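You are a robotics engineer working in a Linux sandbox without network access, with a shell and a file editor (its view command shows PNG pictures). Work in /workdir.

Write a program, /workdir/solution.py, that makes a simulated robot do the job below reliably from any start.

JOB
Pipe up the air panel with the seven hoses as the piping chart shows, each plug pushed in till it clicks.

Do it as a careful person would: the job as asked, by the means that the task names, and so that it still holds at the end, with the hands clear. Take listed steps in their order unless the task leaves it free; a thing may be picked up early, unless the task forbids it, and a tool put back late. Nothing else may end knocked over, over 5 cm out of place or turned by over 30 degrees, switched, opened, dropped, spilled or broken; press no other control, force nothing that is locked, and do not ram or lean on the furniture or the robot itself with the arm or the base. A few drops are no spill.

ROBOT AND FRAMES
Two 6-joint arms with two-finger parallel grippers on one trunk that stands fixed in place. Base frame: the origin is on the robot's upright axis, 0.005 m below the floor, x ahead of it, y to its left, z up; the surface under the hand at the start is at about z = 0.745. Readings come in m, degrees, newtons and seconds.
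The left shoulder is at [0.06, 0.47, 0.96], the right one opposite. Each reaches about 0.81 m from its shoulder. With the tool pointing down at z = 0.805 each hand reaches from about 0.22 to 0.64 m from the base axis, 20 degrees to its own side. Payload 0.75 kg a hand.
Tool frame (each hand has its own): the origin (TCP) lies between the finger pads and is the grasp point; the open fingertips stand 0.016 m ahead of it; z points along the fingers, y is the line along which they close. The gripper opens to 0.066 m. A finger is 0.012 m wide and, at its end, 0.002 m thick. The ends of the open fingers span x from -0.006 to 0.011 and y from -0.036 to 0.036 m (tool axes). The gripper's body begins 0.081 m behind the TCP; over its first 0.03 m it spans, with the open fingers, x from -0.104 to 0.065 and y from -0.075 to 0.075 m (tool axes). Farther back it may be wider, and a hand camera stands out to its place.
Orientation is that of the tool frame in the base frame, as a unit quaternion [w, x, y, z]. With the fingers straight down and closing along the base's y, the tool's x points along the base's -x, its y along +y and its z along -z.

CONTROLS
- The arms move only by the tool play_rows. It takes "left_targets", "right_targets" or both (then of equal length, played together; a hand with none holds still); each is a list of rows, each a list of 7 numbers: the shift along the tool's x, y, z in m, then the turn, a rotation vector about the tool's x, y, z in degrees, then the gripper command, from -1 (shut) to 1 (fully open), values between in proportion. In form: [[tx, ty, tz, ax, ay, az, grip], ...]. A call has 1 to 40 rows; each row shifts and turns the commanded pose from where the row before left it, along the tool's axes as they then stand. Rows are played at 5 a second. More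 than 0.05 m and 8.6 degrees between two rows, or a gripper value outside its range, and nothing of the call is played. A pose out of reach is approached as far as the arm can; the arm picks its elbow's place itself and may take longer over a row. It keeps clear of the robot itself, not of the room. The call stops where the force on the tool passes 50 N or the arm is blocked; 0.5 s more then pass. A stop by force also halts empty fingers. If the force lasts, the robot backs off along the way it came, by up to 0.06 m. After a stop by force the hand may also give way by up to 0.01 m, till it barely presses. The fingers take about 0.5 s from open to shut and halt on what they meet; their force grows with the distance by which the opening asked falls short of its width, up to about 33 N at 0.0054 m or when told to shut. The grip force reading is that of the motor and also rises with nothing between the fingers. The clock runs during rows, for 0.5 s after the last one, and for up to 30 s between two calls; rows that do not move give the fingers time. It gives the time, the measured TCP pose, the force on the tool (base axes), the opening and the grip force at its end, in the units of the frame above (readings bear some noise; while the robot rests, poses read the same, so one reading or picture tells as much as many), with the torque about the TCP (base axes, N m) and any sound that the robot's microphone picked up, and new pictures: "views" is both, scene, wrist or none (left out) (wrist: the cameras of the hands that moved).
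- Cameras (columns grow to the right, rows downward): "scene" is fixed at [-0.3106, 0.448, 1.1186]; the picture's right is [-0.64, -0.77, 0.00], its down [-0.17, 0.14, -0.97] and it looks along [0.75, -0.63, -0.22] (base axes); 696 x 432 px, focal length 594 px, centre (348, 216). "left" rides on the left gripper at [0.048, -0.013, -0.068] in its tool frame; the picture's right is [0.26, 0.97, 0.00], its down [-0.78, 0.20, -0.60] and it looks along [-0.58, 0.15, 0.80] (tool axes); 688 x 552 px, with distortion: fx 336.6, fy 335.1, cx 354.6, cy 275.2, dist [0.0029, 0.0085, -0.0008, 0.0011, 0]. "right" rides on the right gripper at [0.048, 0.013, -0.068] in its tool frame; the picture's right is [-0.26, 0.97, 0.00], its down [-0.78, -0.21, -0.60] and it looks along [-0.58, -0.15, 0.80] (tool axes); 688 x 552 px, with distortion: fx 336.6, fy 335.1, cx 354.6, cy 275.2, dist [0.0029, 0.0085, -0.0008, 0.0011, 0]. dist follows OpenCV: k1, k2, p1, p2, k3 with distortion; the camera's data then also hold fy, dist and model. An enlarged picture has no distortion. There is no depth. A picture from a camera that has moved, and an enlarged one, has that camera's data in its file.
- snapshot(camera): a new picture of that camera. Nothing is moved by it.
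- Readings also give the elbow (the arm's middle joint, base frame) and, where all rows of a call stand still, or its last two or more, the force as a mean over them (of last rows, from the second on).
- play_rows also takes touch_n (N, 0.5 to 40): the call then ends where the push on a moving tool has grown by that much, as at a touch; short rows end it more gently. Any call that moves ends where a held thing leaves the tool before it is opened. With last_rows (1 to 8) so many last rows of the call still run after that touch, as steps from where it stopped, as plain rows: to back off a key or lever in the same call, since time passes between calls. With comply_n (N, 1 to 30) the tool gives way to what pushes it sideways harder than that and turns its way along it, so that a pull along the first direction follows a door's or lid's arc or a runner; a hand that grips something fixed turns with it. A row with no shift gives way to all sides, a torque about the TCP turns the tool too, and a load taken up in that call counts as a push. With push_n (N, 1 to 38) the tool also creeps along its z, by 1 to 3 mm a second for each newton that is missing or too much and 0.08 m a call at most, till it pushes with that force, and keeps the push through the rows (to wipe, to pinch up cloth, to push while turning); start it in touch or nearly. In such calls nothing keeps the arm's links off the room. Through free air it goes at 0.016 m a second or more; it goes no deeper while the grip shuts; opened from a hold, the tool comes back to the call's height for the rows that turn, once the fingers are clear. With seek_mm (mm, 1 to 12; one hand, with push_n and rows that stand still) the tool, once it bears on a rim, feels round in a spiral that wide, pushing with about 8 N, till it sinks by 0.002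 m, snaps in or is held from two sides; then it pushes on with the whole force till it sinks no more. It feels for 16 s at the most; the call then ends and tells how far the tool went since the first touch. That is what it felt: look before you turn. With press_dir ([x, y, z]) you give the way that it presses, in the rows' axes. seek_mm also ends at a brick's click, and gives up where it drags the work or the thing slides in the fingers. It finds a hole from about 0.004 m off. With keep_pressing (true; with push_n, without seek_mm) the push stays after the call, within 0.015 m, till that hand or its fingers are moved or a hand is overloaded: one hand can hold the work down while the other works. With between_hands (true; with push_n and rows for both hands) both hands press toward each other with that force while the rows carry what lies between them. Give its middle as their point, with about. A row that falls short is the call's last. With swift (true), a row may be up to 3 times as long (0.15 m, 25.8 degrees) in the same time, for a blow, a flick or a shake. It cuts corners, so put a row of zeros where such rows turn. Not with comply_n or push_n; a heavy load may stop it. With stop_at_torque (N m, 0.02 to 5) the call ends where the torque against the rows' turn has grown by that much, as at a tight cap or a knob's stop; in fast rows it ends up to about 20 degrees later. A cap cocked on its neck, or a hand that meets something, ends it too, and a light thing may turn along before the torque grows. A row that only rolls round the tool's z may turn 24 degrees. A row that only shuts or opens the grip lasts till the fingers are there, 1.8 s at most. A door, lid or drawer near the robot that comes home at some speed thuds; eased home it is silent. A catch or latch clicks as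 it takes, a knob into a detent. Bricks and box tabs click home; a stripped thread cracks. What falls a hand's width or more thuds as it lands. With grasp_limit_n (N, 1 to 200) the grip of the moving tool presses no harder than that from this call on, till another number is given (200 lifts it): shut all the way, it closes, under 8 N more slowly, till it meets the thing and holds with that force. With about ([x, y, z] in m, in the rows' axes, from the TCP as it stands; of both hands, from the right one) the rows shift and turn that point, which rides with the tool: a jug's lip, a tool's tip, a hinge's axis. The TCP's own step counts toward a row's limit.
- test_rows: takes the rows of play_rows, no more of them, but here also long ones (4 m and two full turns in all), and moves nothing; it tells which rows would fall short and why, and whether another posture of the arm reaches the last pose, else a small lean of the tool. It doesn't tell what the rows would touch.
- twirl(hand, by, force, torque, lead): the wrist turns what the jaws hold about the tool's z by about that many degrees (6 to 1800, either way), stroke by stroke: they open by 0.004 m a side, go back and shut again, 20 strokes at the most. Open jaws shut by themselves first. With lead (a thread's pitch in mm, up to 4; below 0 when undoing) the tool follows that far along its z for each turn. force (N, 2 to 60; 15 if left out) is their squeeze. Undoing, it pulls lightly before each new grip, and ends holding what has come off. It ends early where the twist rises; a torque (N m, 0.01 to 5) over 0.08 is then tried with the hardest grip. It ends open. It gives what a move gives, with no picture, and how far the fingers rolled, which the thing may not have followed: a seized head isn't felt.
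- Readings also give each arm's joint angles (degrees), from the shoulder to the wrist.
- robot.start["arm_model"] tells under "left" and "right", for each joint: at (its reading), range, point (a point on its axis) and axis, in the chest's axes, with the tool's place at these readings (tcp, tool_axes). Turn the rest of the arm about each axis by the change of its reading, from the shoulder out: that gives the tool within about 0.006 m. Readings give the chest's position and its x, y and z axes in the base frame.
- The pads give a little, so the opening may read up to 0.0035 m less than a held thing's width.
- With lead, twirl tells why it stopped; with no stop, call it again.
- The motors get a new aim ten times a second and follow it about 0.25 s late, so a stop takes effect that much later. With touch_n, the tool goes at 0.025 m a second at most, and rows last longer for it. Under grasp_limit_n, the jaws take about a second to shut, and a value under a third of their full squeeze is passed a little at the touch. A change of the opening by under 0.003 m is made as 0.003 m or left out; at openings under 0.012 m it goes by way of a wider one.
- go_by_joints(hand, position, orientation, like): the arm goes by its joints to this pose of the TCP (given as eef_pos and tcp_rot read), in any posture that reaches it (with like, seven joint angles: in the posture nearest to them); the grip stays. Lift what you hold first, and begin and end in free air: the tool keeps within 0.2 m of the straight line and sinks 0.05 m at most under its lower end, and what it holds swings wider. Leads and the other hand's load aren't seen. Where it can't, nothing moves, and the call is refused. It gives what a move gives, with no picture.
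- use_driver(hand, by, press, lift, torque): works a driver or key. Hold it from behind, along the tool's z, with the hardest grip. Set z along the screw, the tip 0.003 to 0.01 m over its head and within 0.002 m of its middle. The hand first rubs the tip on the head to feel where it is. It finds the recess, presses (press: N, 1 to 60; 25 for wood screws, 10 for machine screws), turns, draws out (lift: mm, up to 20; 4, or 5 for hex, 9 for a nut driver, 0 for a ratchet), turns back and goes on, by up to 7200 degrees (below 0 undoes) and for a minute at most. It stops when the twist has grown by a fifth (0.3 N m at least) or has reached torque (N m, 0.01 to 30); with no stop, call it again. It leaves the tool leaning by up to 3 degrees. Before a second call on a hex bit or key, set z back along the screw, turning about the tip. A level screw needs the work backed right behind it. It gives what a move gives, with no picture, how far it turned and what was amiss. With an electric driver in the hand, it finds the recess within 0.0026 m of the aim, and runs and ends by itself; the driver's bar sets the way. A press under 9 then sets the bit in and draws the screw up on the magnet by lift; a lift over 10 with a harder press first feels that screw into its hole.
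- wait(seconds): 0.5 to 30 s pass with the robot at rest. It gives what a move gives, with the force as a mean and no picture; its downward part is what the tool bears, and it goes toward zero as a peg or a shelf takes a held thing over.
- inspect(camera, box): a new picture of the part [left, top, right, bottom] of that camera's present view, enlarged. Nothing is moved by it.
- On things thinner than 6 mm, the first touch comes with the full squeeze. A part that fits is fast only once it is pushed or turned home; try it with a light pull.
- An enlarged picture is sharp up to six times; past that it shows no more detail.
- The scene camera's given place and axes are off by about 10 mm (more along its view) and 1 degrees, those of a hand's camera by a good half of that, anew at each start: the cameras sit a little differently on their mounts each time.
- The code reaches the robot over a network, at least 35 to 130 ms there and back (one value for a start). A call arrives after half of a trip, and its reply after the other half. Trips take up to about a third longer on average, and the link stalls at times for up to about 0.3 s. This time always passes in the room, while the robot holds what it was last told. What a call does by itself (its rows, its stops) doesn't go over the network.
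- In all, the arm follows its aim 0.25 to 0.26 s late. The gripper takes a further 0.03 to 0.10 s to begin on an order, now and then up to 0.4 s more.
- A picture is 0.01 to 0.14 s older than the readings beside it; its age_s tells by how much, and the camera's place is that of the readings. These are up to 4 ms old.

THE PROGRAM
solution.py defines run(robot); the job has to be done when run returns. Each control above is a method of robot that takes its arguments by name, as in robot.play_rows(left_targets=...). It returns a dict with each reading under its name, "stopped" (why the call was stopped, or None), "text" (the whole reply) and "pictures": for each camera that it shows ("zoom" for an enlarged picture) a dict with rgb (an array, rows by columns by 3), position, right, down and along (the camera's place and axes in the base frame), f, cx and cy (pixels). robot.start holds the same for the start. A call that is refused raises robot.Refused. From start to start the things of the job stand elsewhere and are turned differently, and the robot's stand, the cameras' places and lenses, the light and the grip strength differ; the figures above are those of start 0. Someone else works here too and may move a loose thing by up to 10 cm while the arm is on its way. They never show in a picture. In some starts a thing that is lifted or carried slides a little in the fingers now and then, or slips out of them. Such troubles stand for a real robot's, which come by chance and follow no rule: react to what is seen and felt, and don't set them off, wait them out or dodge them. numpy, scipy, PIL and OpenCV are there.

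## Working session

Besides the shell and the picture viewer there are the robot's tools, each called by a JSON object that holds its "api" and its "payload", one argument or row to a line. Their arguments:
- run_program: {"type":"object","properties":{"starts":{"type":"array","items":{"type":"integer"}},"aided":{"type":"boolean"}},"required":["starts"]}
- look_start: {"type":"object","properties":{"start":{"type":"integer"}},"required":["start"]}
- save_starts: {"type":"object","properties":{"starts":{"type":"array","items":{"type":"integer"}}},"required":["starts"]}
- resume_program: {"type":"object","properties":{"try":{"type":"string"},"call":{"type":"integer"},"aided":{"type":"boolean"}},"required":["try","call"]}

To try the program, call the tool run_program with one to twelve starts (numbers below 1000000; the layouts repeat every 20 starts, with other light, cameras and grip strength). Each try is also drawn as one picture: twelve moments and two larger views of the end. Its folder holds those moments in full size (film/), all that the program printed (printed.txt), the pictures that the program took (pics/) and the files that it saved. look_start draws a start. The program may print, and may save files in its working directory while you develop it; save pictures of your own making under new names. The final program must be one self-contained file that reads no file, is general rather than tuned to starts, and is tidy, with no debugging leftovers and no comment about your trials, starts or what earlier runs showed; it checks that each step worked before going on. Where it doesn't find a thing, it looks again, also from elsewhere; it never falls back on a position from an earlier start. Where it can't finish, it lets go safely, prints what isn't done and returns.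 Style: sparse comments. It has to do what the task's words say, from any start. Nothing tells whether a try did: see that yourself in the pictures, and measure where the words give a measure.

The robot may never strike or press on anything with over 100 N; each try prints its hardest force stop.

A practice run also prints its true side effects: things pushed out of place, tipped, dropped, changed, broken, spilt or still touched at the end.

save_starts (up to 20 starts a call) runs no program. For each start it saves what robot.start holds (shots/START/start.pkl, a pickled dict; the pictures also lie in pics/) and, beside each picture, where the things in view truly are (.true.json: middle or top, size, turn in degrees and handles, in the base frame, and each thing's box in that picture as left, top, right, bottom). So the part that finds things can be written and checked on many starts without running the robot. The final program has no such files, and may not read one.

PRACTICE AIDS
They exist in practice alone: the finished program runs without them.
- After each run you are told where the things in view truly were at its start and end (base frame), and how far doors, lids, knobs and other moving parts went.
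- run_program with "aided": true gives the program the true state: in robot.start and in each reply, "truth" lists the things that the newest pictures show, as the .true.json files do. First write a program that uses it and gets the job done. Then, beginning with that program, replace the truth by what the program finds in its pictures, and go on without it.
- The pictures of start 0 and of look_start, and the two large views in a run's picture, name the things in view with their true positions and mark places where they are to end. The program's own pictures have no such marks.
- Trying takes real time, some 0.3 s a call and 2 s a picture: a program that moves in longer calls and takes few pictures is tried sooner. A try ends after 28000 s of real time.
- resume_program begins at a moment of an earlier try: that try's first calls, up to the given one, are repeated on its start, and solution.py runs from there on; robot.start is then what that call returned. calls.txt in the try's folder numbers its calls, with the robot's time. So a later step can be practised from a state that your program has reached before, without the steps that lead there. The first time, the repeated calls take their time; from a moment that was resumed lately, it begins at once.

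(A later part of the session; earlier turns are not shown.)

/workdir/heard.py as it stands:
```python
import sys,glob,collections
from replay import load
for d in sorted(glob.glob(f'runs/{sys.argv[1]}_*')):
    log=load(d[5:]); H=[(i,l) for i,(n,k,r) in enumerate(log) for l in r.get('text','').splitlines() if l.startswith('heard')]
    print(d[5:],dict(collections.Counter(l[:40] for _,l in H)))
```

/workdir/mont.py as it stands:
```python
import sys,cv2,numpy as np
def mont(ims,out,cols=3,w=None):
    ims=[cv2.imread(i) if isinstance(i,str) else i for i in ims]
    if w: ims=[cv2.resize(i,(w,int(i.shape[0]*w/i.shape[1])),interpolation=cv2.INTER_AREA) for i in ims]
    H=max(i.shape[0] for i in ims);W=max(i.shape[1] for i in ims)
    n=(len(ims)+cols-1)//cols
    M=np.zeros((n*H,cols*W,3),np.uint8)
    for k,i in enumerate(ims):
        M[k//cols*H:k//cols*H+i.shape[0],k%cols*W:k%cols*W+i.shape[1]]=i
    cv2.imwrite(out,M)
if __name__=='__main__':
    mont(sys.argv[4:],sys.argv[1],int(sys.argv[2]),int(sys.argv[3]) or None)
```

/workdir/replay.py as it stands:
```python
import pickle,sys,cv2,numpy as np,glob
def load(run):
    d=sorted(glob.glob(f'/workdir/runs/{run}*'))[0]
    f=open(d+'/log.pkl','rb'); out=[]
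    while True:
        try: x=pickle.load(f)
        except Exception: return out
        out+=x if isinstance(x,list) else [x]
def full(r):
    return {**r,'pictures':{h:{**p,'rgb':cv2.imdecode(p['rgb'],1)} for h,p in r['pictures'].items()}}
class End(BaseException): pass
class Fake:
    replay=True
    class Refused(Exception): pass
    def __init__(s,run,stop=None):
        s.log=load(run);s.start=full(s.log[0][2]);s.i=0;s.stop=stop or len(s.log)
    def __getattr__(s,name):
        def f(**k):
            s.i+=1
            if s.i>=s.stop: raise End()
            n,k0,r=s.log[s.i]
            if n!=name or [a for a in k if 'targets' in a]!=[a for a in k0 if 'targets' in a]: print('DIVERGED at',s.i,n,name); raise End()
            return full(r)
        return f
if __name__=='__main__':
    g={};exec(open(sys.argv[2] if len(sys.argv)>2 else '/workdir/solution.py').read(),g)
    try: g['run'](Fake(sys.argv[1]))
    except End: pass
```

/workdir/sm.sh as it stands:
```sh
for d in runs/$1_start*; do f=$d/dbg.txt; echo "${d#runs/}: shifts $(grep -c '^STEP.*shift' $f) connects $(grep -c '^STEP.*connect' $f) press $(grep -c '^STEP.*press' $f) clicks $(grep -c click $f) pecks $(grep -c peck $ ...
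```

{"api": "run_program", "payload": {
  "starts": [609,811,1015,1001,1006,1009]
}}

```text
start 609: the program ran to its end; ended at 1192 s after 595 calls; force stops 0; side effects: none; picture: runs/031_start609/film.png
truly, at the start (base frame, m): blue hose middle [0.379, 0.189, 0.739]; blue plug middle [0.505, 0.217, 0.743], turned -84.0 degrees; blue plug middle [0.483, 0.16, 0.743], turned -96.0 degrees; blue hose middle [0.279, 0.32, 0.739]; blue plug middle [0.39, 0.356, 0.743], turned -80.0 degrees; blue plug middle [0.399, 0.31, 0.743], turned -82.0 degrees; yellow hose middle [0.378, 0.353, 0.739]; yellow plug middle [0.438, 0.426, 0.743], turned -54.0 degrees; yellow plug middle [0.466, 0.387, 0.743], turned -54.0 degrees; yellow hose middle [0.435, -0.017, 0.739]; yellow plug middle [0.527, -0.06, 0.743], turned -118.0 degrees; yellow plug middle [0.471, -0.1, 0.743], turned -141.0 degrees; yellow hose middle [0.413, 0.274, 0.739]; yellow plug middle [0.502, 0.337, 0.743], turned -64.0 degrees; yellow plug middle [0.5, 0.238, 0.743], turned -88.0 degrees; red hose middle [0.311, -0.171, 0.74]
truly, at the end (base frame, m): blue hose middle [0.433, 0.208, 0.75]; blue plug middle [0.514, 0.344, 0.767], turned -82.0 degrees; blue plug middle [0.545, 0.102, 0.767], turned -84.0 degrees; blue hose middle [0.388, 0.433, 0.752]; blue plug middle [0.504, 0.422, 0.767], turned -83.0 degrees; yellow hose middle [0.428, 0.326, 0.754]; yellow plug middle [0.509, 0.383, 0.767], turned -83.0 degrees; yellow plug middle [0.521, 0.294, 0.767], turned -83.0 degrees; yellow hose middle [0.456, 0.103, 0.755]; yellow plug middle [0.537, 0.162, 0.767], turned -83.0 degrees; yellow plug middle [0.55, 0.063, 0.767], turned -83.0 degrees; yellow hose middle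 [0.44, 0.217, 0.754]; yellow plug middle [0.526, 0.255, 0.767], turned -83.0 degrees; yellow plug middle [0.533, 0.201, 0.767], turned -83.0 degrees; red hose middle [0.464, -0.018, 0.759]; red plug middle [0.554, 0.024, 0.767], turned -83.0 degrees
Clicked home: the blue hose from REGULATOR OUT to MANIFOLD IN
Clicked home: the blue hose from MANIFOLD 2 to VALVE P
Clicked home: the yellow hose from MANIFOLD 1 to START 1 IN
Clicked home: the yellow hose from START 1 OUT to START 2 IN
Clicked home: the yellow hose from START 2 OUT to VALVE X
Clicked home: the red hose from VALVE A to CYLINDER DOWN
Clicked home: the green hose from VALVE B to CYLINDER UP

start 811: the program ran to its end; ended at 1521 s after 829 calls; force stops 0; side effects: none; picture: runs/031_start811/film.png
truly, at the start (base frame, m): blue hose middle [0.373, -0.055, 0.742]; blue plug middle [0.488, -0.066, 0.745], turned -104.0 degrees; blue plug middle [0.477, -0.112, 0.745], turned -105.0 degrees; blue hose middle [0.408, 0.16, 0.741]; blue plug middle [0.519, 0.152, 0.745], turned -120.0 degrees; blue plug middle [0.519, 0.112, 0.745], turned -97.0 degrees; yellow hose middle [0.391, 0.306, 0.741]; yellow plug middle [0.478, 0.307, 0.745], turned -131.0 degrees; yellow plug middle [0.459, 0.223, 0.745], turned -130.0 degrees; yellow hose middle [0.346, -0.163, 0.742]; yellow plug middle [0.416, -0.188, 0.745], turned -156.0 degrees; yellow plug middle [0.406, -0.251, 0.745], turned -143.0 degrees; yellow hose middle [0.415, -0.031, 0.741]; yellow plug middle [0.456, 0.048, 0.745], turned -52.0 degrees; yellow plug middle [0.52, -0.015, 0.745], turned -84.0 degrees; red hose middle [0.435, -0.337, 0.741]
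truly, at the end (base frame, m): blue hose middle [0.443, -0.021, 0.753]; blue plug middle [0.536, 0.102, 0.768], turned -85.0 degrees; blue plug middle [0.55, -0.13, 0.768], turned -88.0 degrees; blue hose middle [0.415, 0.192, 0.753]; blue plug middle [0.527, 0.232, 0.768], turned -86.0 degrees; blue plug middle [0.531, 0.176, 0.768], turned -86.0 degrees; yellow hose middle [0.45, 0.085, 0.756]; yellow plug middle [0.533, 0.139, 0.768], turned -85.0 degrees; yellow plug middle [0.54, 0.054, 0.768], turned -86.0 degrees; yellow hose middle [0.465, -0.129, 0.755]; yellow plug middle [0.548, -0.072, 0.768], turned -86.0 degrees; yellow plug middle [0.555, -0.168, 0.768], turned -86.0 degrees; yellow hose middle [0.456, -0.019, 0.756]; yellow plug middle [0.542, 0.017, 0.768], turned -87.0 degrees; yellow plug middle [0.545, -0.035, 0.768], turned -86.0 degrees; red hose middle [0.476, -0.286, 0.753]
Clicked home: the blue hose from REGULATOR OUT to MANIFOLD IN
Not done: the blue hose from MANIFOLD 2 to VALVE P
Clicked home: the yellow hose from MANIFOLD 1 to START 1 IN
Clicked home: the yellow hose from START 1 OUT to START 2 IN
Clicked home: the yellow hose from START 2 OUT to VALVE X
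Clicked home: the red hose from VALVE A to CYLINDER DOWN
Clicked home: the green hose from VALVE B to CYLINDER UP

start 1015: the program ran to its end; ended at 1320 s after 669 calls; force stops 0; side effects: none; picture: runs/031_start1015/film.png
truly, at the start (base frame, m): blue hose middle [0.316, 0.145, 0.743]; blue plug middle [0.439, 0.148, 0.747], turned -78.0 degrees; blue plug middle [0.414, 0.102, 0.747], turned -92.0 degrees; blue hose middle [0.277, 0.284, 0.743]; blue plug middle [0.385, 0.299, 0.747], turned -99.0 degrees; blue plug middle [0.398, 0.273, 0.747], turned -84.0 degrees; yellow hose middle [0.435, 0.343, 0.743]; yellow plug middle [0.515, 0.364, 0.747], turned -63.0 degrees; yellow plug middle [0.507, 0.274, 0.747], turned -93.0 degrees; yellow hose middle [0.379, -0.04, 0.745]; yellow plug middle [0.45, -0.058, 0.747], turned -122.0 degrees; yellow plug middle [0.477, -0.041, 0.747], turned -90.0 degrees; yellow hose middle [0.406, 0.23, 0.745]; yellow plug middle [0.494, 0.195, 0.747], turned -117.0 degrees; yellow plug middle [0.485, 0.218, 0.747], turned -89.0 degrees; red hose middle [0.438, -0.303, 0.744]
truly, at the end (base frame, m): blue hose middle [0.44, 0.203, 0.756]; blue plug middle [0.524, 0.33, 0.769], turned -83.0 degrees; blue plug middle [0.551, 0.1, 0.77], turned -84.0 degrees; blue hose middle [0.398, 0.415, 0.754]; blue plug middle [0.508, 0.458, 0.77], turned -83.0 degrees; blue plug middle [0.515, 0.403, 0.769], turned -83.0 degrees; yellow hose middle [0.463, 0.362, 0.765]; yellow plug middle [0.519, 0.366, 0.77], turned -83.0 degrees; yellow plug middle [0.529, 0.282, 0.77], turned -83.0 degrees; yellow hose middle [0.464, 0.1, 0.759]; yellow plug middle [0.544, 0.158, 0.77], turned -83.0 degrees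; yellow plug middle [0.556, 0.063, 0.77], turned -83.0 degrees; yellow hose middle [0.449, 0.21, 0.756]; yellow plug middle [0.534, 0.245, 0.77], turned -83.0 degrees; yellow plug middle [0.539, 0.195, 0.769], turned -83.0 degrees; red hose middle [0.467, -0.028, 0.761]
Trying again: the fingers don't hold the right thing
Trying again: the fingers don't hold the right thing
Trying again: the fingers don't hold the right thing
Trying again: the fingers don't hold the right thing
Clicked home: the blue hose from REGULATOR OUT to MANIFOLD IN
Clicked home: the blue hose from MANIFOLD 2 to VALVE P
Clicked home: the yellow hose from MANIFOLD 1 to START 1 IN
Clicked home: the yellow hose from START 1 OUT to START 2 IN
Clicked home: the yellow hose from START 2 OUT to VALVE X
Clicked home: the red hose from VALVE A to CYLINDER DOWN
Clicked home: the green hose from VALVE B to CYLINDER UP

start 1001: the program ran to its end; ended at 1145 s after 576 calls; force stops 0; side effects: none; picture: runs/031_start1001/film.png
truly, at the start (base frame, m): blue hose middle [0.347, 0.159, 0.743]; blue plug middle [0.459, 0.11, 0.745], turned -112.0 degrees; blue plug middle [0.401, 0.06, 0.745], turned -153.0 degrees; blue hose middle [0.379, 0.301, 0.741]; blue plug middle [0.504, 0.323, 0.745], turned -96.0 degrees; blue plug middle [0.483, 0.291, 0.745], turned -71.0 degrees; yellow hose middle [0.427, 0.375, 0.741]; yellow plug middle [0.479, 0.438, 0.745], turned -60.0 degrees; yellow plug middle [0.522, 0.413, 0.745], turned -70.0 degrees; yellow hose middle [0.339, -0.059, 0.741]; yellow plug middle [0.447, -0.072, 0.745], turned -83.0 degrees; yellow plug middle [0.397, -0.051, 0.745], turned -74.0 degrees; yellow hose middle [0.441, 0.149, 0.741]; yellow plug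 middle [0.521, 0.198, 0.745], turned -72.0 degrees; yellow plug middle [0.536, 0.152, 0.745], turned -73.0 degrees; red hose middle [0.367, -0.132, 0.743]
truly, at the end (base frame, m): blue hose middle [0.463, 0.187, 0.752]; blue plug middle [0.553, 0.311, 0.769], turned -86.0 degrees; blue plug middle [0.565, 0.068, 0.769], turned -88.0 degrees; blue hose middle [0.48, 0.48, 0.756]; blue plug middle [0.549, 0.39, 0.769], turned 92.0 degrees; blue plug middle [0.545, 0.448, 0.77], turned 94.0 degrees; yellow hose middle [0.466, 0.297, 0.757]; yellow plug middle [0.551, 0.351, 0.77], turned -87.0 degrees; yellow plug middle [0.555, 0.261, 0.77], turned -87.0 degrees; yellow hose middle [0.509, 0.071, 0.755]; yellow plug middle [0.561, 0.129, 0.77], turned -87.0 degrees; yellow plug middle [0.567, 0.028, 0.77], turned -86.0 degrees; yellow hose middle [0.47, 0.189, 0.757]; yellow plug middle [0.558, 0.222, 0.77], turned -87.0 degrees; yellow plug middle [0.56, 0.168, 0.769], turned -87.0 degrees; red hose middle [0.473, -0.058, 0.757]
Clicked home: the blue hose from REGULATOR OUT to MANIFOLD IN
Clicked home: the blue hose from MANIFOLD 2 to VALVE P
Clicked home: the yellow hose from MANIFOLD 1 to START 1 IN
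Clicked home: the yellow hose from START 1 OUT to START 2 IN
Clicked home: the yellow hose from START 2 OUT to VALVE X
Clicked home: the red hose from VALVE A to CYLINDER DOWN
Clicked home: the green hose from VALVE B to CYLINDER UP

start 1006: the program ran to its end; ended at 1393 s after 700 calls; force stops 1, the hardest at 62 N; side effects: none; picture: runs/031_start1006/film.png
truly, at the start (base frame, m): blue hose middle [0.275, -0.222, 0.746]; blue plug middle [0.378, -0.192, 0.748], turned -96.0 degrees; blue plug middle [0.401, -0.238, 0.748], turned -86.0 degrees; blue hose middle [0.317, 0.043, 0.745]; blue plug middle [0.415, 0.012, 0.748], turned -76.0 degrees; blue plug middle [0.434, 0.037, 0.748], turned -108.0 degrees; yellow hose middle [0.327, 0.177, 0.745]; yellow plug middle [0.422, 0.166, 0.748], turned -123.0 degrees; yellow plug middle [0.388, 0.097, 0.748], turned -120.0 degrees; yellow hose middle [0.28, -0.374, 0.746]; yellow plug middle [0.387, -0.358, 0.748], turned -92.0 degrees; yellow plug middle [0.347, -0.43, 0.748], turned -103.0 degrees; yellow hose middle [0.311, -0.149, 0.746]; yellow plug middle [0.388, -0.086, 0.748], turned -62.0 degrees; yellow plug middle [0.397, -0.132, 0.748], turned -62.0 degrees; red hose middle [0.323, -0.413, 0.744]
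truly, at the end (base frame, m): blue hose middle [0.389, -0.125, 0.759]; blue plug middle [0.496, -0.015, 0.773], turned -94.0 degrees; blue plug middle [0.477, -0.258, 0.773], turned -95.0 degrees; blue hose middle [0.424, 0.151, 0.756]; blue plug middle [0.506, 0.123, 0.773], turned -95.0 degrees; blue plug middle [0.502, 0.064, 0.773], turned -95.0 degrees; yellow hose middle [0.407, -0.016, 0.76]; yellow plug middle [0.498, 0.025, 0.773], turned -94.0 degrees; yellow plug middle [0.493, -0.065, 0.773], turned -95.0 degrees; yellow hose middle [0.39, -0.241, 0.762]; yellow plug middle [0.482, -0.197, 0.773], turned -94.0 degrees; yellow plug middle [0.474, -0.298, 0.773], turned -95.0 degrees; yellow hose middle [0.399, -0.135, 0.762]; yellow plug middle [0.485, -0.158, 0.773], turned 86.0 degrees; yellow plug middle [0.489, -0.104, 0.773], turned 86.0 degrees; red hose middle [0.369, -0.378, 0.757]
Trying again: the fingers don't hold the right thing
Trying again: stopped while gripping
Clicked home: the blue hose from REGULATOR OUT to MANIFOLD IN
Clicked home: the blue hose from MANIFOLD 2 to VALVE P
Clicked home: the yellow hose from MANIFOLD 1 to START 1 IN
Clicked home: the yellow hose from START 1 OUT to START 2 IN
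Clicked home: the yellow hose from START 2 OUT to VALVE X
Clicked home: the red hose from VALVE A to CYLINDER DOWN
Clicked home: the green hose from VALVE B to CYLINDER UP

start 1009: the program ran to its end; ended at 1181 s after 587 calls; force stops 0; side effects: none; picture: runs/031_start1009/film.png
truly, at the start (base frame, m): blue hose middle [0.378, 0.187, 0.739]; blue plug middle [0.508, 0.218, 0.743], turned -83.0 degrees; blue plug middle [0.477, 0.161, 0.743], turned -91.0 degrees; blue hose middle [0.279, 0.321, 0.739]; blue plug middle [0.39, 0.356, 0.743], turned -80.0 degrees; blue plug middle [0.399, 0.31, 0.743], turned -83.0 degrees; yellow hose middle [0.378, 0.353, 0.739]; yellow plug middle [0.438, 0.426, 0.743], turned -54.0 degrees; yellow plug middle [0.466, 0.387, 0.743], turned -54.0 degrees; yellow hose middle [0.434, -0.017, 0.739]; yellow plug middle [0.528, -0.06, 0.743], turned -118.0 degrees; yellow plug middle [0.47, -0.099, 0.743], turned -139.0 degrees; yellow hose middle [0.414, 0.274, 0.739]; yellow plug middle [0.504, 0.339, 0.743], turned -63.0 degrees; yellow plug middle [0.499, 0.238, 0.743], turned -87.0 degrees; red hose middle [0.309, -0.172, 0.74]
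truly, at the end (base frame, m): blue hose middle [0.432, 0.208, 0.75]; blue plug middle [0.514, 0.344, 0.767], turned -82.0 degrees; blue plug middle [0.544, 0.102, 0.767], turned -84.0 degrees; blue hose middle [0.388, 0.436, 0.751]; blue plug middle [0.498, 0.48, 0.767], turned -82.0 degrees; blue plug middle [0.504, 0.422, 0.767], turned -83.0 degrees; yellow hose middle [0.428, 0.327, 0.753]; yellow plug middle [0.51, 0.383, 0.767], turned -83.0 degrees; yellow plug middle [0.521, 0.294, 0.767], turned -83.0 degrees; yellow hose middle [0.456, 0.103, 0.755]; yellow plug middle [0.537, 0.162, 0.767], turned -83.0 degrees; yellow plug middle [0.55, 0.063, 0.767], turned -83.0 degrees; yellow hose middle [0.44, 0.217, 0.753]; yellow plug middle [0.526, 0.255, 0.767], turned -83.0 degrees; yellow plug middle [0.532, 0.201, 0.767], turned -83.0 degrees; red hose middle [0.462, -0.031, 0.757]
Clicked home: the blue hose from REGULATOR OUT to MANIFOLD IN
Clicked home: the blue hose from MANIFOLD 2 to VALVE P
Clicked home: the yellow hose from MANIFOLD 1 to START 1 IN
Clicked home: the yellow hose from START 1 OUT to START 2 IN
Clicked home: the yellow hose from START 2 OUT to VALVE X
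Clicked home: the red hose from VALVE A to CYLINDER DOWN
Clicked home: the green hose from VALVE B to CYLINDER UP
```

```bash
cd /workdir; sh sm.sh 031; grep -h calibrated runs/031*/dbg.txt; python heard.py 031; grep -n -A22 "to 8 " runs/031_start811/dbg.txt | cut -c1-170; grep -n -A14 "press" runs/031_start811/dbg.txt | cut -c1-150 | head -60
```

```text
031_start1001: shifts 6 connects 14 press 0 clicks 14 pecks 14 END real 1099 MB 394
031_start1006: shifts 12 connects 15 press 1 clicks 14 pecks 15 END real 1361 MB 461
   2 c79 connect blue [406. -171.] 10 to 3 right 15 0 => GONE 3
   19 c489 shift blue [0, 1] left hose [403. 73.] -> [403. 208.] 0.034 => TROUBLE the fingers don't hold the right thing  
031_start1009: shifts 9 connects 14 press 0 clicks 14 pecks 14 END real 1182 MB 520
031_start1015: shifts 13 connects 14 press 0 clicks 14 pecks 14 END real 1351 MB 449
   12 c317 shift yellow [4, 2] left hose [423. 409.] -> [393. 289.] 0.085 => TROUBLE the fingers don't hold the right thing  
   21 c529 shift yellow [7, 9] left hose [280. 203.] -> [295. 8.] 0.034 => TROUBLE the fingers don't hold the right thing  
   22 c543 shift yellow [7, 9] left hose [296. 199.] -> [326. -11.] 0.034 => TROUBLE the fingers don't hold the right thing  
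   23 c557 shift yellow [7, 9] left hose [266. 193.] -> [296. 13.] 0.034 => TROUBLE the fingers don't hold the right thing  
031_start609: shifts 10 connects 14 press 0 clicks 14 pecks 14 END real 1148 MB 397
031_start811: shifts 4 connects 14 press 5 clicks 13 pecks 15 END real 1706 MB 496
  calibrated 0.54 [(27, 26), (15, 13)]
  calibrated 0.36 [(14, 14), (23, 21)]
  calibrated 0.65 [(23, 23), (17, 15)]
  calibrated 0.52 [(24, 24), (13, 12)]
  calibrated 0.58 [(24, 24), (12, 11)]
  calibrated 0.47 [(17, 16), (20, 18)]
031_start1001 {'heard: snap': 14}
031_start1006 {'heard: snap': 14}
031_start1009 {'heard: snap': 14}
031_start1015 {'heard: snap': 14}
031_start609 {'heard: snap': 14}
031_start811 {'heard: snap': 13}
43:STEP 4 243 call 125 connect blue [ 478. -114.] -15 to 8 right 15 0 sure 99
44-  loose [-2.13  1.37  0.28] turn -0.3 tilt 0.8 q 0.94
45-  down [ 0.69 -1.48 -0.11]   width 0.0118 32.6
46-  hold [ 1.7  -0.07 11.32] pitch 14.3 q 0.88 0.0116
47-  hold [ 1.7  -0.07 11.32] pitch 14.0 q 0.88 0.0116
48-  roll 18.0 bore [-0.06  0.43 -0.01]
49-  peck [0.  0.5] [-1.75 -0.97  0.9 ] [ 1.43  0.36 -0.4 ]
50-   F 7 [3.83 0.11 0.07] [0, 1] 0.0 [-7.6, 0.6, -2.8]  
51-   F 11 [5.14 0.1  0.05] [0, 1] 0.0 [-12.7, -0.7, -2.5]  
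52-   F 11 [ 6.77  0.13 -0.35] [0, 1] 0.0 [-16.8, -3.0, -2.2]  
53-   F 14 [ 7.66  0.24 -0.4 ] [0, 3.5] 0.0 [-20.8, -4.3, -3.7]  
54-   F 16 [ 8.88 -0.1  -0.26] [-3, 1.5] 0.0 [-24.2, -2.5, 0.0]  
55-   F 17 [ 9.59  0.21 -0.29] [0, -1.5] 0.0 [-24.4, -5.0, 2.2]  
56-   F 18 [ 9.96  0.39 -0.22] [3, 1.5] 0.0 [-24.1, -7.5, -0.6]  
57-   F 19 [10.07  0.22 -0.27] [0, 5] 0.0 [-27.0, -5.1, -3.8]  
58-   F 20 [10.33  0.19 -0.48] [0, 1] 0.0 [-30.1, -5.5, 0.9]  
59-   F 21 [10.51  0.22 -0.39] [0, 3.5] 0.0 [-31.9, -6.4, -0.3]  
60-   F 22 [10.6   0.24 -0.52] [-3, 1.5] 0.0 [-33.5, -3.9, 0.6]  
61-   F 23 [10.5   0.16 -0.47] [0, -1.5] 0.0 [-28.6, -2.2, 3.1]  
62-   F 24 [10.4   0.28 -0.48] [3, 1.5] 0.0 [-28.6, -5.6, 0.4]  
63-   F 25 [10.49  0.3  -0.46] [0, 5] 0.0 [-36.2, -6.0, -3.3]  
64-   F 26 [10.58  0.25 -0.46] [0, 1] 0.0 [-37.5, -5.4, -0.3]  
65-   F 27 [10.7   0.27 -0.48] [0, 3.5] 0.0 [-38.7, -5.9, -1.6]  
66:STEP 5 330.3 call 175 press 8 right 
67-  sits 9.68880281141959 [ 0.66 -0.03] 0.85 18.0
68-  width 0.006 32.4
69-   F 11 [ 7.84  0.55 -0.28] [0, 1] 0.0 [-19.7, -6.2, 3.2]  
70-   F 14 [ 7.78  0.49 -0.19] [0, 3.5] 0.0 [-19.2, -2.4, -1.0]  
71-   F 16 [ 7.94  0.58 -0.27] [-3, 1.5] 0.0 [-23.3, -2.3, 0.8]  
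72-   F 17 [ 7.98  0.4  -0.42] [0, -1.5] 0.0 [-20.8, -1.1, 3.2]  
73-   F 18 [ 7.93  1.32 -0.58] [3, 1.5] 0.0 [-25.8, -9.3, 1.7]  
74-   F 19 [ 7.9   1.36 -0.55] [0, 5] 0.0 [-28.5, -6.5, -0.9]  
75-   F 20 [ 7.99  1.35 -0.54] [0, 1] 0.0 [-24.7, -5.0, 1.8]  
76-   F 21 [ 8.04  1.27 -0.65] [0, 3.5] 0.0 [-27.3, -2.6, 0.3]  
77-   F 22 [ 8.16  1.35 -0.68] [-3, 1.5] 0.0 [-27.8, -2.5, 1.9]  
78-   F 23 [ 8.13  1.36 -0.67] [0, -1.5] 0.0 [-26.0, -2.9, 2.3]  
79-   F 24 [ 8.15  1.4  -0.68] [3, 1.5] 0.0 [-28.1, -6.7, -0.5]  
80-   F 25 [ 8.26  1.48 -0.61] [0, 5] 0.0 [-29.0, -0.7, -1.5]  
--
84:STEP 6 387.0 call 211 press 8 right 
85-  sits 9.657801241416777 [ 0.55 -0.5 ] 0.83 18.0
86-  width 0.0063 32.6
87-   F 11 [ 9.16  0.7  -0.72] [0, 1] 0.0 [-19.6, -5.2, 1.5]  
88-   F 14 [ 9.21  0.75 -0.72] [0, 3.5] 0.0 [-19.9, -5.2, 0.1]  
89-   F 16 [ 9.36  0.8  -0.84] [-3, 1.5] 0.0 [-24.1, -3.3, 3.4]  
90-   F 17 [ 9.28  0.72 -0.92] [0, -1.5] 0.0 [-23.6, -2.9, 5.4]  
91-   F 18 [ 9.28  0.86 -1.07] [3, 1.5] 0.0 [-26.4, -6.3, 3.3]  
92-   F 19 [ 9.35  1.06 -1.09] [0, 5] 0.0 [-26.5, -3.7, 2.0]  
93-   F 20 [ 9.37  1.07 -1.08] [0, 1] 0.0 [-29.0, -7.2, 4.4]  
94-   F 21 [ 9.44  1.2  -1.16] [0, 3.5] 0.0 [-27.6, -5.3, 1.8]  
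95-   F 22 [ 9.55  1.24 -1.21] [-3, 1.5] 0.0 [-29.3, -3.8, 3.1]  
96-   F 23 [ 9.52  1.13 -1.24] [0, -1.5] 0.0 [-30.1, -3.7, 5.0]  
97-   F 24 [ 9.41  1.01 -1.45] [3, 1.5] 0.0 [-33.4, -8.5, 3.3]  
98-   F 25 [ 9.41  1.1  -1.43] [0, 5] 0.0 [-34.9, -6.5, -0.8]  
--
102:STEP 7 446.4 call 247 press 8 right 
103-  sits 9.860759153057975 [ 0.56 -0.96] 0.83 18.0
104-  width 0.0059 33.1
105-   F 11 [ 8.1   0.66 -1.84] [0, 1] 0.0 [-16.6, -4.4, -0.5]  
106-   F 14 [ 8.23  0.64 -1.9 ] [0, 3.5] 0.0 [-18.5, -1.5, -0.7]  
107-   F 16 [ 8.27  0.73 -2.  ] [-3, 1.5] 0.0 [-25.5, -4.5, 2.1]  
108-   F 17 [ 8.25  0.76 -2.18] [0, -1.5] 0.0 [-24.2, -6.4, 4.8]  
109-   F 18 [ 8.5   0.97 -2.12] [3, 1.5] 0.0 [-25.2, -7.5, 0.8]  
110-   F 19 [ 8.5   1.02 -2.07] [0, 5] 0.0 [-26.0, -4.1, -2.8]  
111-   F 20 [ 8.55  1.06 -2.05] [0, 1] 0.0 [-24.8, -4.8, 1.1]  
112-   F 21 [ 8.55  1.15 -2.06] [0, 3.5] 0.0 [-25.9, -3.3, -0.8]  
113-   F 22 [ 8.71  0.85 -2.26] [-3, 1.5] 0.0 [-27.8, 1.4, 4.2]  
114-   F 23 [ 8.73  0.83 -2.33] [0, -1.5] 0.0 [-30.0, -2.8, 4.5]  
115-   F 24 [ 8.73  1.13 -2.2 ] [3, 1.5] 0.0 [-30.6, -7.8, 1.4]  
116-   F 25 [ 8.72  1.25 -2.2 ] [0, 5] 0.0 [-30.6, -3.3, -0.5]  
--
120:STEP 8 510.5 call 285 press 8 right 
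121-  sits 9.726561724536776 [ 0.43 -0.64] 0.81 18.0
122-  width 0.0056 33.1
123-   F 11 [ 7.23  0.98 -1.41] [0, 1] 0.0 [-17.7, -5.3, 1.6]  
124-   F 14 [ 7.34  1.07 -1.56] [0, 3.5] 0.0 [-21.2, -3.7, 1.1]  
125-   F 16 [ 7.39  1.1  -1.58] [-3, 1.5] 0.0 [-23.6, -3.5, 1.3]  
126-   F 17 [ 7.47  1.02 -1.65] [0, -1.5] 0.0 [-26.2, -4.6, 4.8]  
127-   F 18 [ 7.39  1.14 -1.63] [3, 1.5] 0.0 [-24.7, -6.2, 2.3]  
128-   F 19 [ 7.45  1.4  -1.63] [0, 5] 0.0 [-27.0, -4.7, -1.1]  
129-   F 20 [ 7.45  1.3  -1.63] [0, 1] 0.0 [-26.2, -3.5, 1.7]  
130-   F 21 [ 7.47  1.35 -1.66] [0, 3.5] 0.0 [-26.2, -2.5, -1.2]  
131-   F 22 [ 7.6   1.42 -1.63] [-3, 1.5] 0.0 [-27.4, -0.8, 0.2]  
```

```bash
cd /workdir && grep -E "click|^STEP.*(connect|press)" runs/031_start811/dbg.txt | cut -c1-110; sed -n '81,83p;99,101p;117,119p;132,165p' runs/031_start811/dbg.txt | cut -c1-100; ls runs/031_start811/d0[4-9]*; python mont.py /tmp/m.png 4 380 runs/031_start811/d04*  runs/031_start811/d0[5-9]*s.jpg
```

```text
STEP 2 145 call 63 connect blue [521. 151.] -30 to 0 left 25 0 sure 99
   F 16 [13.7   0.42  0.05] [-3, 1.5] 0.0 [-22.0, 6.0, 3.6] click 
STEP 3 203 call 99 connect blue [521. 111.] -20 to 1 left 15 0 sure 99
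   F 17 [13.73  0.94 -0.17] [0, -1.5] 0.0 [-20.0, 0.5, 0.1] click 
STEP 4 243 call 125 connect blue [ 478. -114.] -15 to 8 right 15 0 sure 99
STEP 5 330.3 call 175 press 8 right 
STEP 6 387.0 call 211 press 8 right 
STEP 7 446.4 call 247 press 8 right 
STEP 8 510.5 call 285 press 8 right 
STEP 9 574.1 call 323 press 8 right 
STEP 11 698 call 389 connect blue [398.  38.] 55 to 3 left 10 0 sure 99
   F 17 [12.61  0.79 -0.25] [0, -1.5] 0.0 [-17.6, -1.5, -0.3] click 
STEP 12 772 call 428 connect yellow [ 422. -194.] -35 to 7 right 15 0 sure 99
   F 18 [12.04 -0.35  0.12] [3, 1.5] 0.0 [-19.6, -5.2, -3.0] click 
STEP 13 844 call 466 connect yellow [ 418. -250.] -95 to 9 right 15 0 sure 25
   F 18 [12.52 -0.16  0.34] [3, 1.5] 0.0 [-22.0, -6.6, -1.8] click 
STEP 14 914 call 502 connect yellow [520. -16.] 10 to 6 right 25 0 sure 99
   F 17 [12.29 -0.45 -0.14] [0, -1.5] 0.0 [-19.7, -2.8, 1.4] click 
STEP 16 1036 call 563 connect yellow [478.  10.] 65 to 5 right 25 0 sure 99
   F 18 [12.51 -0.08  0.1 ] [3, 1.5] 0.0 [-19.8, -5.0, -1.4] click 
STEP 17 1109 call 603 connect yellow [436. 260.] -50 to 4 left 15 0 sure 99
   F 17 [12.95  0.71  0.03] [0, -1.5] 0.0 [-22.9, 0.6, 1.7] click 
STEP 18 1179 call 641 connect yellow [449. 245.] 55 to 2 left 15 0 sure 99
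   F 17 [13.29  0.75 -0.44] [0, -1.5] 0.0 [-17.5, -1.0, 1.0] click 
STEP 20 1279 call 692 connect red [ 538. -366.] -25 to 12 right 15 0 sure 99
   F 17 [12.36 -0.27 -0.03] [0, -1.5] 0.0 [-19.4, -1.7, 2.9] click 
STEP 21 1326 call 721 connect red [ 506. -256.] 0 to 10 right 15 0 sure 99
   F 17 [12.68 -0.33  0.55] [0, -1.5] 0.0 [-18.6, -2.9, 0.1] click 
STEP 22 1368 call 748 connect green [ 459. -195.] -90 to 11 right 15 0 sure 99
   F 17 [13.23 -0.38 -0.12] [0, -1.5] 0.0 [-20.5, -1.7, 2.6] click 
STEP 23 1415 call 775 connect green [ 342. -312.] -95 to 13 right 15 0 sure 99
   F 19 [12.22  0.03  0.4 ] [0, 5] 0.0 [-21.7, -2.5, -5.7] click 
   F 26 [ 8.27  1.57 -0.69] [0, 1] 0.0 [-32.1, -5.4, 1.1]  
   F 27 [ 8.36  1.76 -0.58] [0, 3.5] 0.0 [-31.8, -4.6, -1.3]  
   F 28 [ 7.98  1.64 -0.78] [-3, 1.5] -0.8 [-1.4, -0.3, 3.2]  and): the arm was blocked; the command
   F 26 [ 9.41  1.2  -1.42] [0, 1] 0.0 [-32.8, -6.1, 1.4]  
   F 27 [ 9.4   1.19 -1.47] [0, 3.5] 0.0 [-32.4, -4.1, 2.7]  
   F 28 [ 9.05  1.18 -1.39] [-3, 1.5] -0.8 [-2.1, -1.9, 3.2]  and): the arm was blocked; the command
   F 26 [ 8.79  1.3  -2.2 ] [0, 1] 0.0 [-30.9, -4.2, 0.7]  
   F 27 [ 8.83  1.21 -2.24] [0, 3.5] 0.0 [-31.7, -1.1, -0.3]  
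   F 28 [ 8.37  1.21 -2.28] [-3, 1.5] -0.8 [-1.8, -1.5, 4.1]  and): the arm was blocked; the command
   F 23 [ 7.63  1.28 -1.76] [0, -1.5] 0.0 [-28.0, -3.2, 4.0]  
   F 24 [ 7.55  1.4  -1.66] [3, 1.5] 0.0 [-29.3, -6.8, 2.0]  
   F 25 [ 7.66  1.37 -1.77] [0, 5] 0.0 [-32.2, -3.8, -0.2]  
   F 26 [ 7.65  1.49 -1.77] [0, 1] 0.0 [-31.7, -5.3, 1.0]  
   F 27 [ 7.75  1.54 -1.67] [0, 3.5] 0.0 [-29.5, -4.4, -0.4]  
   F 28 [ 7.31  1.51 -1.79] [-3, 1.5] -0.8 [-1.4, -1.9, 3.2]  and): the arm was blocked; the command
STEP 9 574.1 call 323 press 8 right 
  sits 9.873906907952431 [ 0.6  -0.65] 0.83 18.0
  width 0.0062 33.0
   F 11 [ 8.67  0.87 -0.62] [0, 1] 0.0 [-14.3, -2.9, 1.0]  
   F 14 [ 8.69  0.87 -0.75] [0, 3.5] 0.0 [-19.3, -2.2, 0.4]  
   F 16 [ 8.84  0.79 -0.9 ] [-3, 1.5] 0.0 [-22.9, 0.1, 2.1]  
   F 17 [ 8.83  0.98 -0.98] [0, -1.5] 0.0 [-22.7, -5.1, 5.5]  
   F 18 [ 8.83  1.13 -0.96] [3, 1.5] 0.0 [-23.3, -8.0, 1.2]  
   F 19 [ 8.85  0.97 -0.95] [0, 5] 0.0 [-27.1, -4.1, -1.3]  
   F 20 [ 8.85  0.97 -1.01] [0, 1] 0.0 [-24.5, -2.1, 1.6]  
   F 21 [ 8.93  1.04 -0.92] [0, 3.5] 0.0 [-25.2, -4.3, -1.8]  
   F 22 [ 8.96  0.74 -0.98] [-3, 1.5] 0.0 [-26.8, 0.9, 1.8]  
   F 23 [ 8.97  0.73 -1.06] [0, -1.5] 0.0 [-29.2, -2.5, 4.4]  
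   F 24 [ 8.95  1.06 -0.96] [3, 1.5] 0.0 [-28.3, -7.1, 0.0]  
   F 25 [ 9.    1.08 -0.95] [0, 5] 0.0 [-32.0, -5.2, -2.3]  
   F 26 [ 9.1   1.14 -0.9 ] [0, 1] 0.0 [-30.9, -2.8, 0.4]  
   F 27 [ 9.1   1.14 -0.9 ] [0, 3.5] 0.0 [-33.6, -4.7, -0.4]  
   F 28 [ 9.2   0.94 -1.1 ] [-3, 1.5] -0.8 [-35.5, -1.3, 0.6]  
   F 29 [ 8.74  1.07 -1.18] [0, -1.5] 0.0 [-2.1, -1.1, 3.0]  and): the arm was blocked; the commande
  order [[3, 8], [5, 6], [2, 4], [7, 9], [10, 12], [13, 11]] options [(3.0, [3, 8]), (7.4, 6), (8.5,
  consider blue [3, 8] now 16.6 after 1.1 total 4.2
STEP 10 636 call 361 shift blue [3, 8] right plug [493. -63.] -> [388.  27.] 0.085
  loose [-3.29 -0.83  0.36] turn 2.8 tilt -0.2 q 0.94
  down [0.75 0.25 1.12]   down [ 1.09  0.12 -0.34]   width 0.0116 33.6
  order [[3, 8], [7, 9], [5, 6], [2, 4], [10, 12], [13, 11]] options [(0.1, 3), (6.0, 7), (6.4, 6), 
STEP 11 698 call 389 connect blue [398.  38.] 55 to 3 left 10 0 sure 99
  loose [-0.82 -2.19 -1.67] turn 0.0 tilt 0.5 q 0.94
  down [-0.81  1.6  -0.49]   width 0.0116 32.9
runs/031_start811/d04_1a.jpg
runs/031_start811/d04_2h.jpg
runs/031_start811/d04_3h.jpg
runs/031_start811/d04_4b.jpg
runs/031_start811/d05_1s.jpg
runs/031_start811/d06_1s.jpg
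runs/031_start811/d07_1s.jpg
runs/031_start811/d08_1s.jpg
runs/031_start811/d09_1s.jpg
```

View /tmp/m.png

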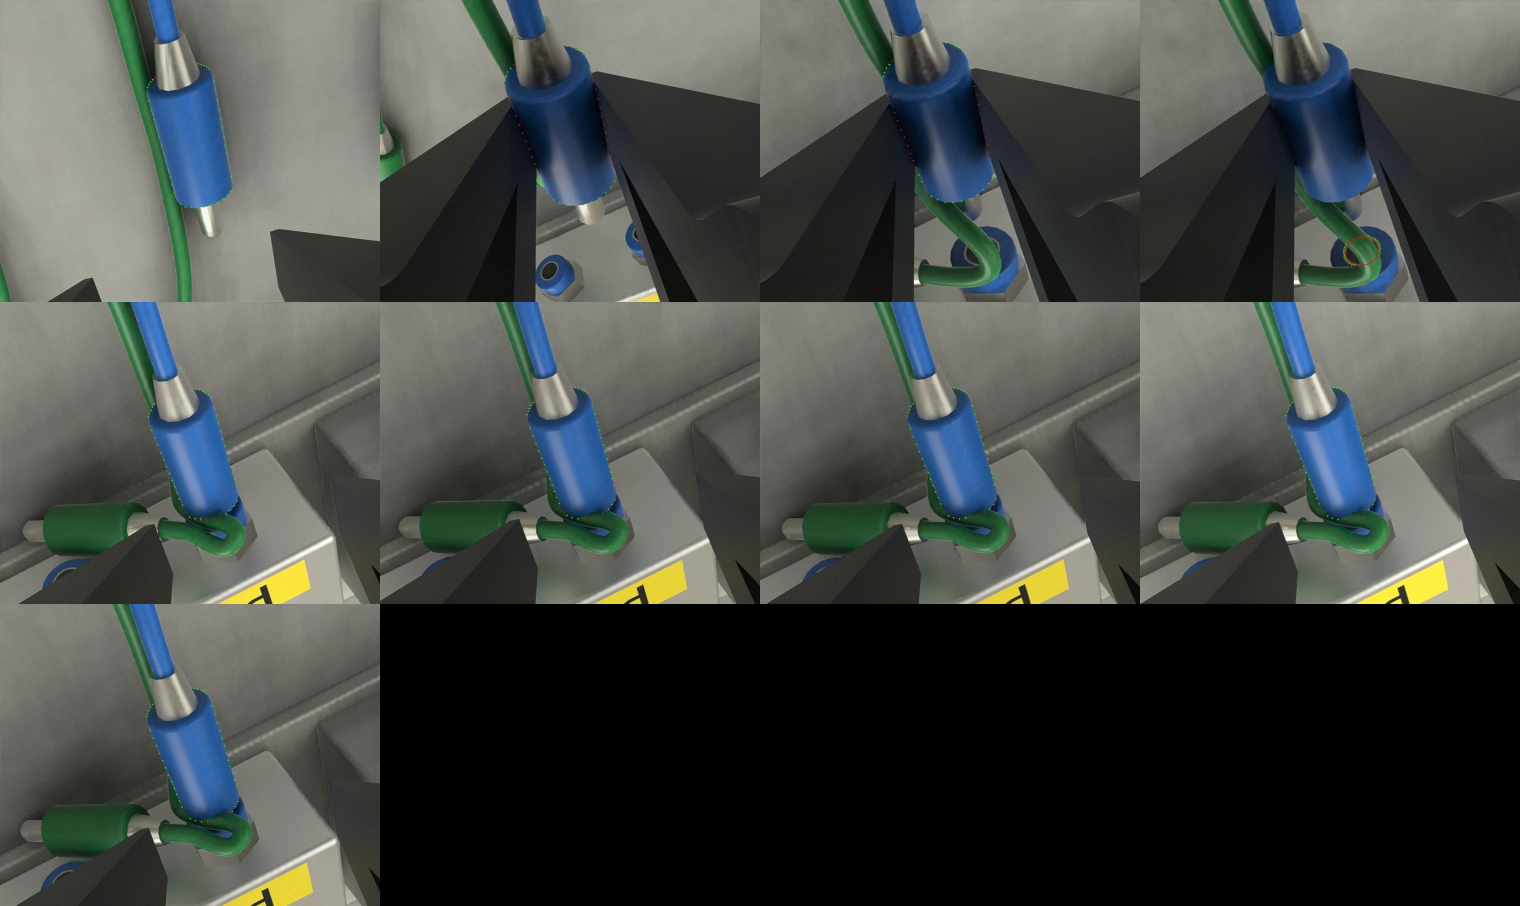

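```bash
cd /workdir && sed -n 1,175p src/f_table.py
```

```text
COLOURS = list(HUES)
LENGTHS = {"blue": 0.392, "yellow": 0.285, "red": 0.325, "green": 0.333}
PARTNER = {a: b for _, *pair in CHART for a, b in (pair, pair[::-1])}
STEP, NO_WAY = 3 * MM, 45.0


def patch(along, across):
    return np.stack(np.meshgrid(along, across), -1).reshape(-1, 2) * MM


def laid_out(offsets, centre, angle):
    """Offsets (along, across) placed at centres with headings; they become the last axis but one."""
    way = heading(np.asarray(angle))[..., None, :2]
    return np.asarray(centre)[..., None, :2] + offsets[:, :1] * way + offsets[:, 1:] * way[..., ::-1] * [-1, 1]


def matchings(items):
    if not items:
        yield []
    for k in range(1, len(items)):
        for rest in matchings(items[1:k] + items[k + 1:]):
            yield [(items[0], items[k])] + rest


def resample(line, count):
    run = np.r_[0, np.cumsum(norm(np.diff(line, axis=0)))]
    return np.stack([np.interp(np.linspace(0, run[-1], count), run, v) for v in line.T], -1)


def bearing(v):
    return np.arctan2(v[..., 1], v[..., 0])


class End:
    """A plug, loose on the table or in a port; score tells how well it was seen."""

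    def __init__(self, colour, centre, angle, port=None, score=1.0):
        self.colour, self.centre, self.angle, self.port, self.score = colour, centre, angle, port, score

    def along(self, distance):
        return self.centre + distance * heading(self.angle)


class Hose:
    """Two ends and the course between them; sure tells how clearly they belong together."""

    POINTS = 41

    def __init__(self, ends, path, sure):
        self.ends, self.colour, self.sure = ends, ends[0].colour, sure
        tips = [end.along(0 if end.port is None else 0.015)[:2] for end in ends]
        self.course = resample(np.vstack([tips[0], path, tips[1]]), 6 * self.POINTS - 5)
        self.line, self.length = self.course[::6], LENGTHS[self.colour] + 2 * FERRULE_END
        self.free = [k for k in (0, -1) if ends[k].port is None]
        self.ports, self.covers = None, {}

    def turning(self, yaw):
        """How far the hose will turn from end to end once both plugs point this way."""
        a, b = (end.angle for end in self.ends)
        angles = np.r_[a + np.pi, bearing(np.diff(self.course, axis=0)), b]
        return wrap(np.diff(angles)).sum() + wrap(a - yaw) - wrap(b - yaw)


class Table:
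    """A map of the hoses' colours in front of the panel, one millimetre a cell."""

    SHAPE = (520, 1240)

    def __init__(self, panel):
        self.panel, self.layers, self.filled = panel, {}, {}
        self.ends, self.hoses, self.doubtful = [], [], []
        self.seen = self.scores = self.clutter = self.raised = None
        self.corner = np.array([0.11, panel.par[1] - 0.95, panel.table + 5 * MM])
        self.points = self.corner + np.moveaxis(np.indices(self.SHAPE + (1,))[..., 0], 0, -1) * MM
        local = panel.local(self.points)
        self.area = (local[..., 0] < -14 * MM) & (local[..., 1] < 0.25) & (local[..., 1] > -0.93)

    def sample(self, field, points, outside=0.0):
        cells = np.moveaxis((points[..., :2] - self.corner[:2]) / MM, -1, 0)
        return ndi.map_coordinates(field, cells, order=1, cval=outside)

    def paint(self, field, end, half_length, half_width, value):
        box = laid_out(CORNERS * 2 * [half_length, half_width], end.centre, end.angle)
        cv2.fillConvexPoly(field, np.int32(16 * (box - self.corner[:2])[:, ::-1] / MM), value, shift=4)

    def cells(self, line):
        return [np.int32(np.round((line - self.corner[:2])[:, ::-1] / MM))]

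    def outline(self, line):
        """Distance from a hose's course; below zero inside its loop."""
        blank = np.ones(self.SHAPE, np.uint8)
        distance = cv2.distanceTransform(cv2.polylines(blank, self.cells(line), False, 0), cv2.DIST_L2, 5) * MM
        return np.where(cv2.fillPoly(blank, self.cells(line), 0), distance, -distance)

    def take(self, views):
        for station, view in views.items():
            self.panel.settle(view)
            first, last = np.clip((view.eye[1] - self.corner[1]) / MM + np.array([-260, 260]), 0, self.SHAPE[1] - 2)
            part = np.s_[:, int(first):int(last) + 2]
            uv = view.project(self.points[part]).astype(np.float32)
            seen = self.area[part] & (cv2.remap(np.uint8(~view.arm.blind), uv, None, cv2.INTER_NEAREST) > 0)
            if seen.sum() > 5000:
                rgb = cv2.remap(view.rgb, uv, None, cv2.INTER_LINEAR)
                grey = np.median(rgb[seen], axis=0)
                scores = [cv2.morphologyEx(s, cv2.MORPH_TOPHAT, np.ones((35, 35))) for s in colour_scores(rgb, grey)]
                slant = np.where(seen, np.abs(self.points[part][..., 1] - view.eye[1]), 1.0)
                self.layers[station] = view, grey, part, slant, scores
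        least = np.ones(self.SHAPE)
        for _, _, part, slant, _ in self.layers.values():
            least[part] = np.minimum(least[part], slant)
        self.seen, self.scores = least < 1, np.zeros((4,) + self.SHAPE, np.float32)
        for _, _, part, slant, scores in self.layers.values():
            for total, score in zip(self.scores, scores):
                total[part] = np.maximum(total[part], score * (slant < np.minimum(least[part] + 0.016, 1)))

    def nearest_view(self, point):
        return min(self.layers.values(), key=lambda layer: abs(layer[0].eye[1] - point[1]))[:2]

    def seat(self, port):
        return self.panel.mouth(port) - 11 * MM * self.panel.inward

    def mapped(self, point):
        """Where a point above the table shows on the map."""
        eye = self.nearest_view(point)[0].eye
        return eye + (point - eye) * (eye[2] - self.corner[2]) / (eye[2] - point[2])

    def in_port(self, port):
        return End(self.filled[port], self.mapped(self.seat(port)), self.panel.yaw, port)

    def loop(self, colour, ports):
        """The course that a hose takes between two ports."""
        a, b = (self.seat(p) - FERRULE_END * self.panel.inward for p in ports)
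        t = np.linspace(0, 1, 41)[:, None]
        loops = (a + (b - a) * t * t * (3 - 2 * t)
                 - np.arange(0.05, 0.3, 0.005)[:, None, None] * 3 * t * (1 - t) * self.panel.inward)
        best = np.abs(norm(np.diff(loops, axis=1)).sum(1) - LENGTHS[colour]).argmin()
        return np.vstack([self.panel.mouth(ports[0]), loops[best], self.panel.mouth(ports[1])])[:, :2]

    def shows_plug(self, port):
        view, grey = self.nearest_view(self.seat(port))
        spots = view.project(self.seat(port) + np.arange(-8, 1, 2)[:, None] * MM * self.panel.inward)
        score = colour_scores(view.rgb, grey)[COLOURS.index(self.filled[port])]
        return sample(score, spots).mean() > 0.2

    def stands_out(self, port):
        """Whether the plug's bright ferrule begins farther from the port than that of a seated one."""
        view, out = self.nearest_view(self.seat(port))[0], np.arange(17, 34, 0.2) * MM * self.panel.scale
        spots = view.project(self.panel.mouth(port) - out[:, None] * self.panel.inward)
        pale = sample(np.float32(view.rgb.min(2)), spots)
        return out[ndi.gaussian_filter1d(pale, 5, order=1).argmax()] > 25.5 * MM * self.panel.scale

    def lying(self, colour, place, angle, score):
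        return End(colour, np.r_[place, self.panel.table + SLEEVE_R * self.panel.scale], wrap(angle), score=score)

    def find_plugs(self, colour, count):
        s, k = self.panel.scale, COLOURS.index(colour)
        own, others = self.scores[k].copy(), np.delete(self.scores, k, 0).max(0)
        for port in self.filled:
            if self.filled[port] == colour:
                self.paint(own, self.in_port(port), 18 * MM, 12 * MM, 0)
        inside = patch(np.linspace(-10.5, 10.5, 8), np.linspace(-5, 5, 5)) * s
        sides = patch(np.linspace(-10, 10, 6), [-9.5, 9.5]) * s
        beyond = patch([-18, -15.5, 15.5, 18], np.linspace(-5, 5, 5)) * s
        tail = patch(np.linspace(21.5, 29, 6), [0]) * s
        angles, plugs = np.radians(np.arange(0, 180, 5)), []
        cells = np.argwhere(ndi.uniform_filter(own, 11) > 0.5)
        centres = self.corner[:2] + cells[cells.sum(1) % 2 == 0] * MM

        def fits(places):
            mean = [self.sample(field, laid_out(offsets, places[:, None], angles)).mean(-1)
                    for field, offsets in ((own, inside), (others, inside), (own, sides), (own, beyond))]
            return mean[0] + 0.6 * np.minimum(mean[1], 0.3) - 0.45 * mean[2] - 0.8 * mean[3]
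```

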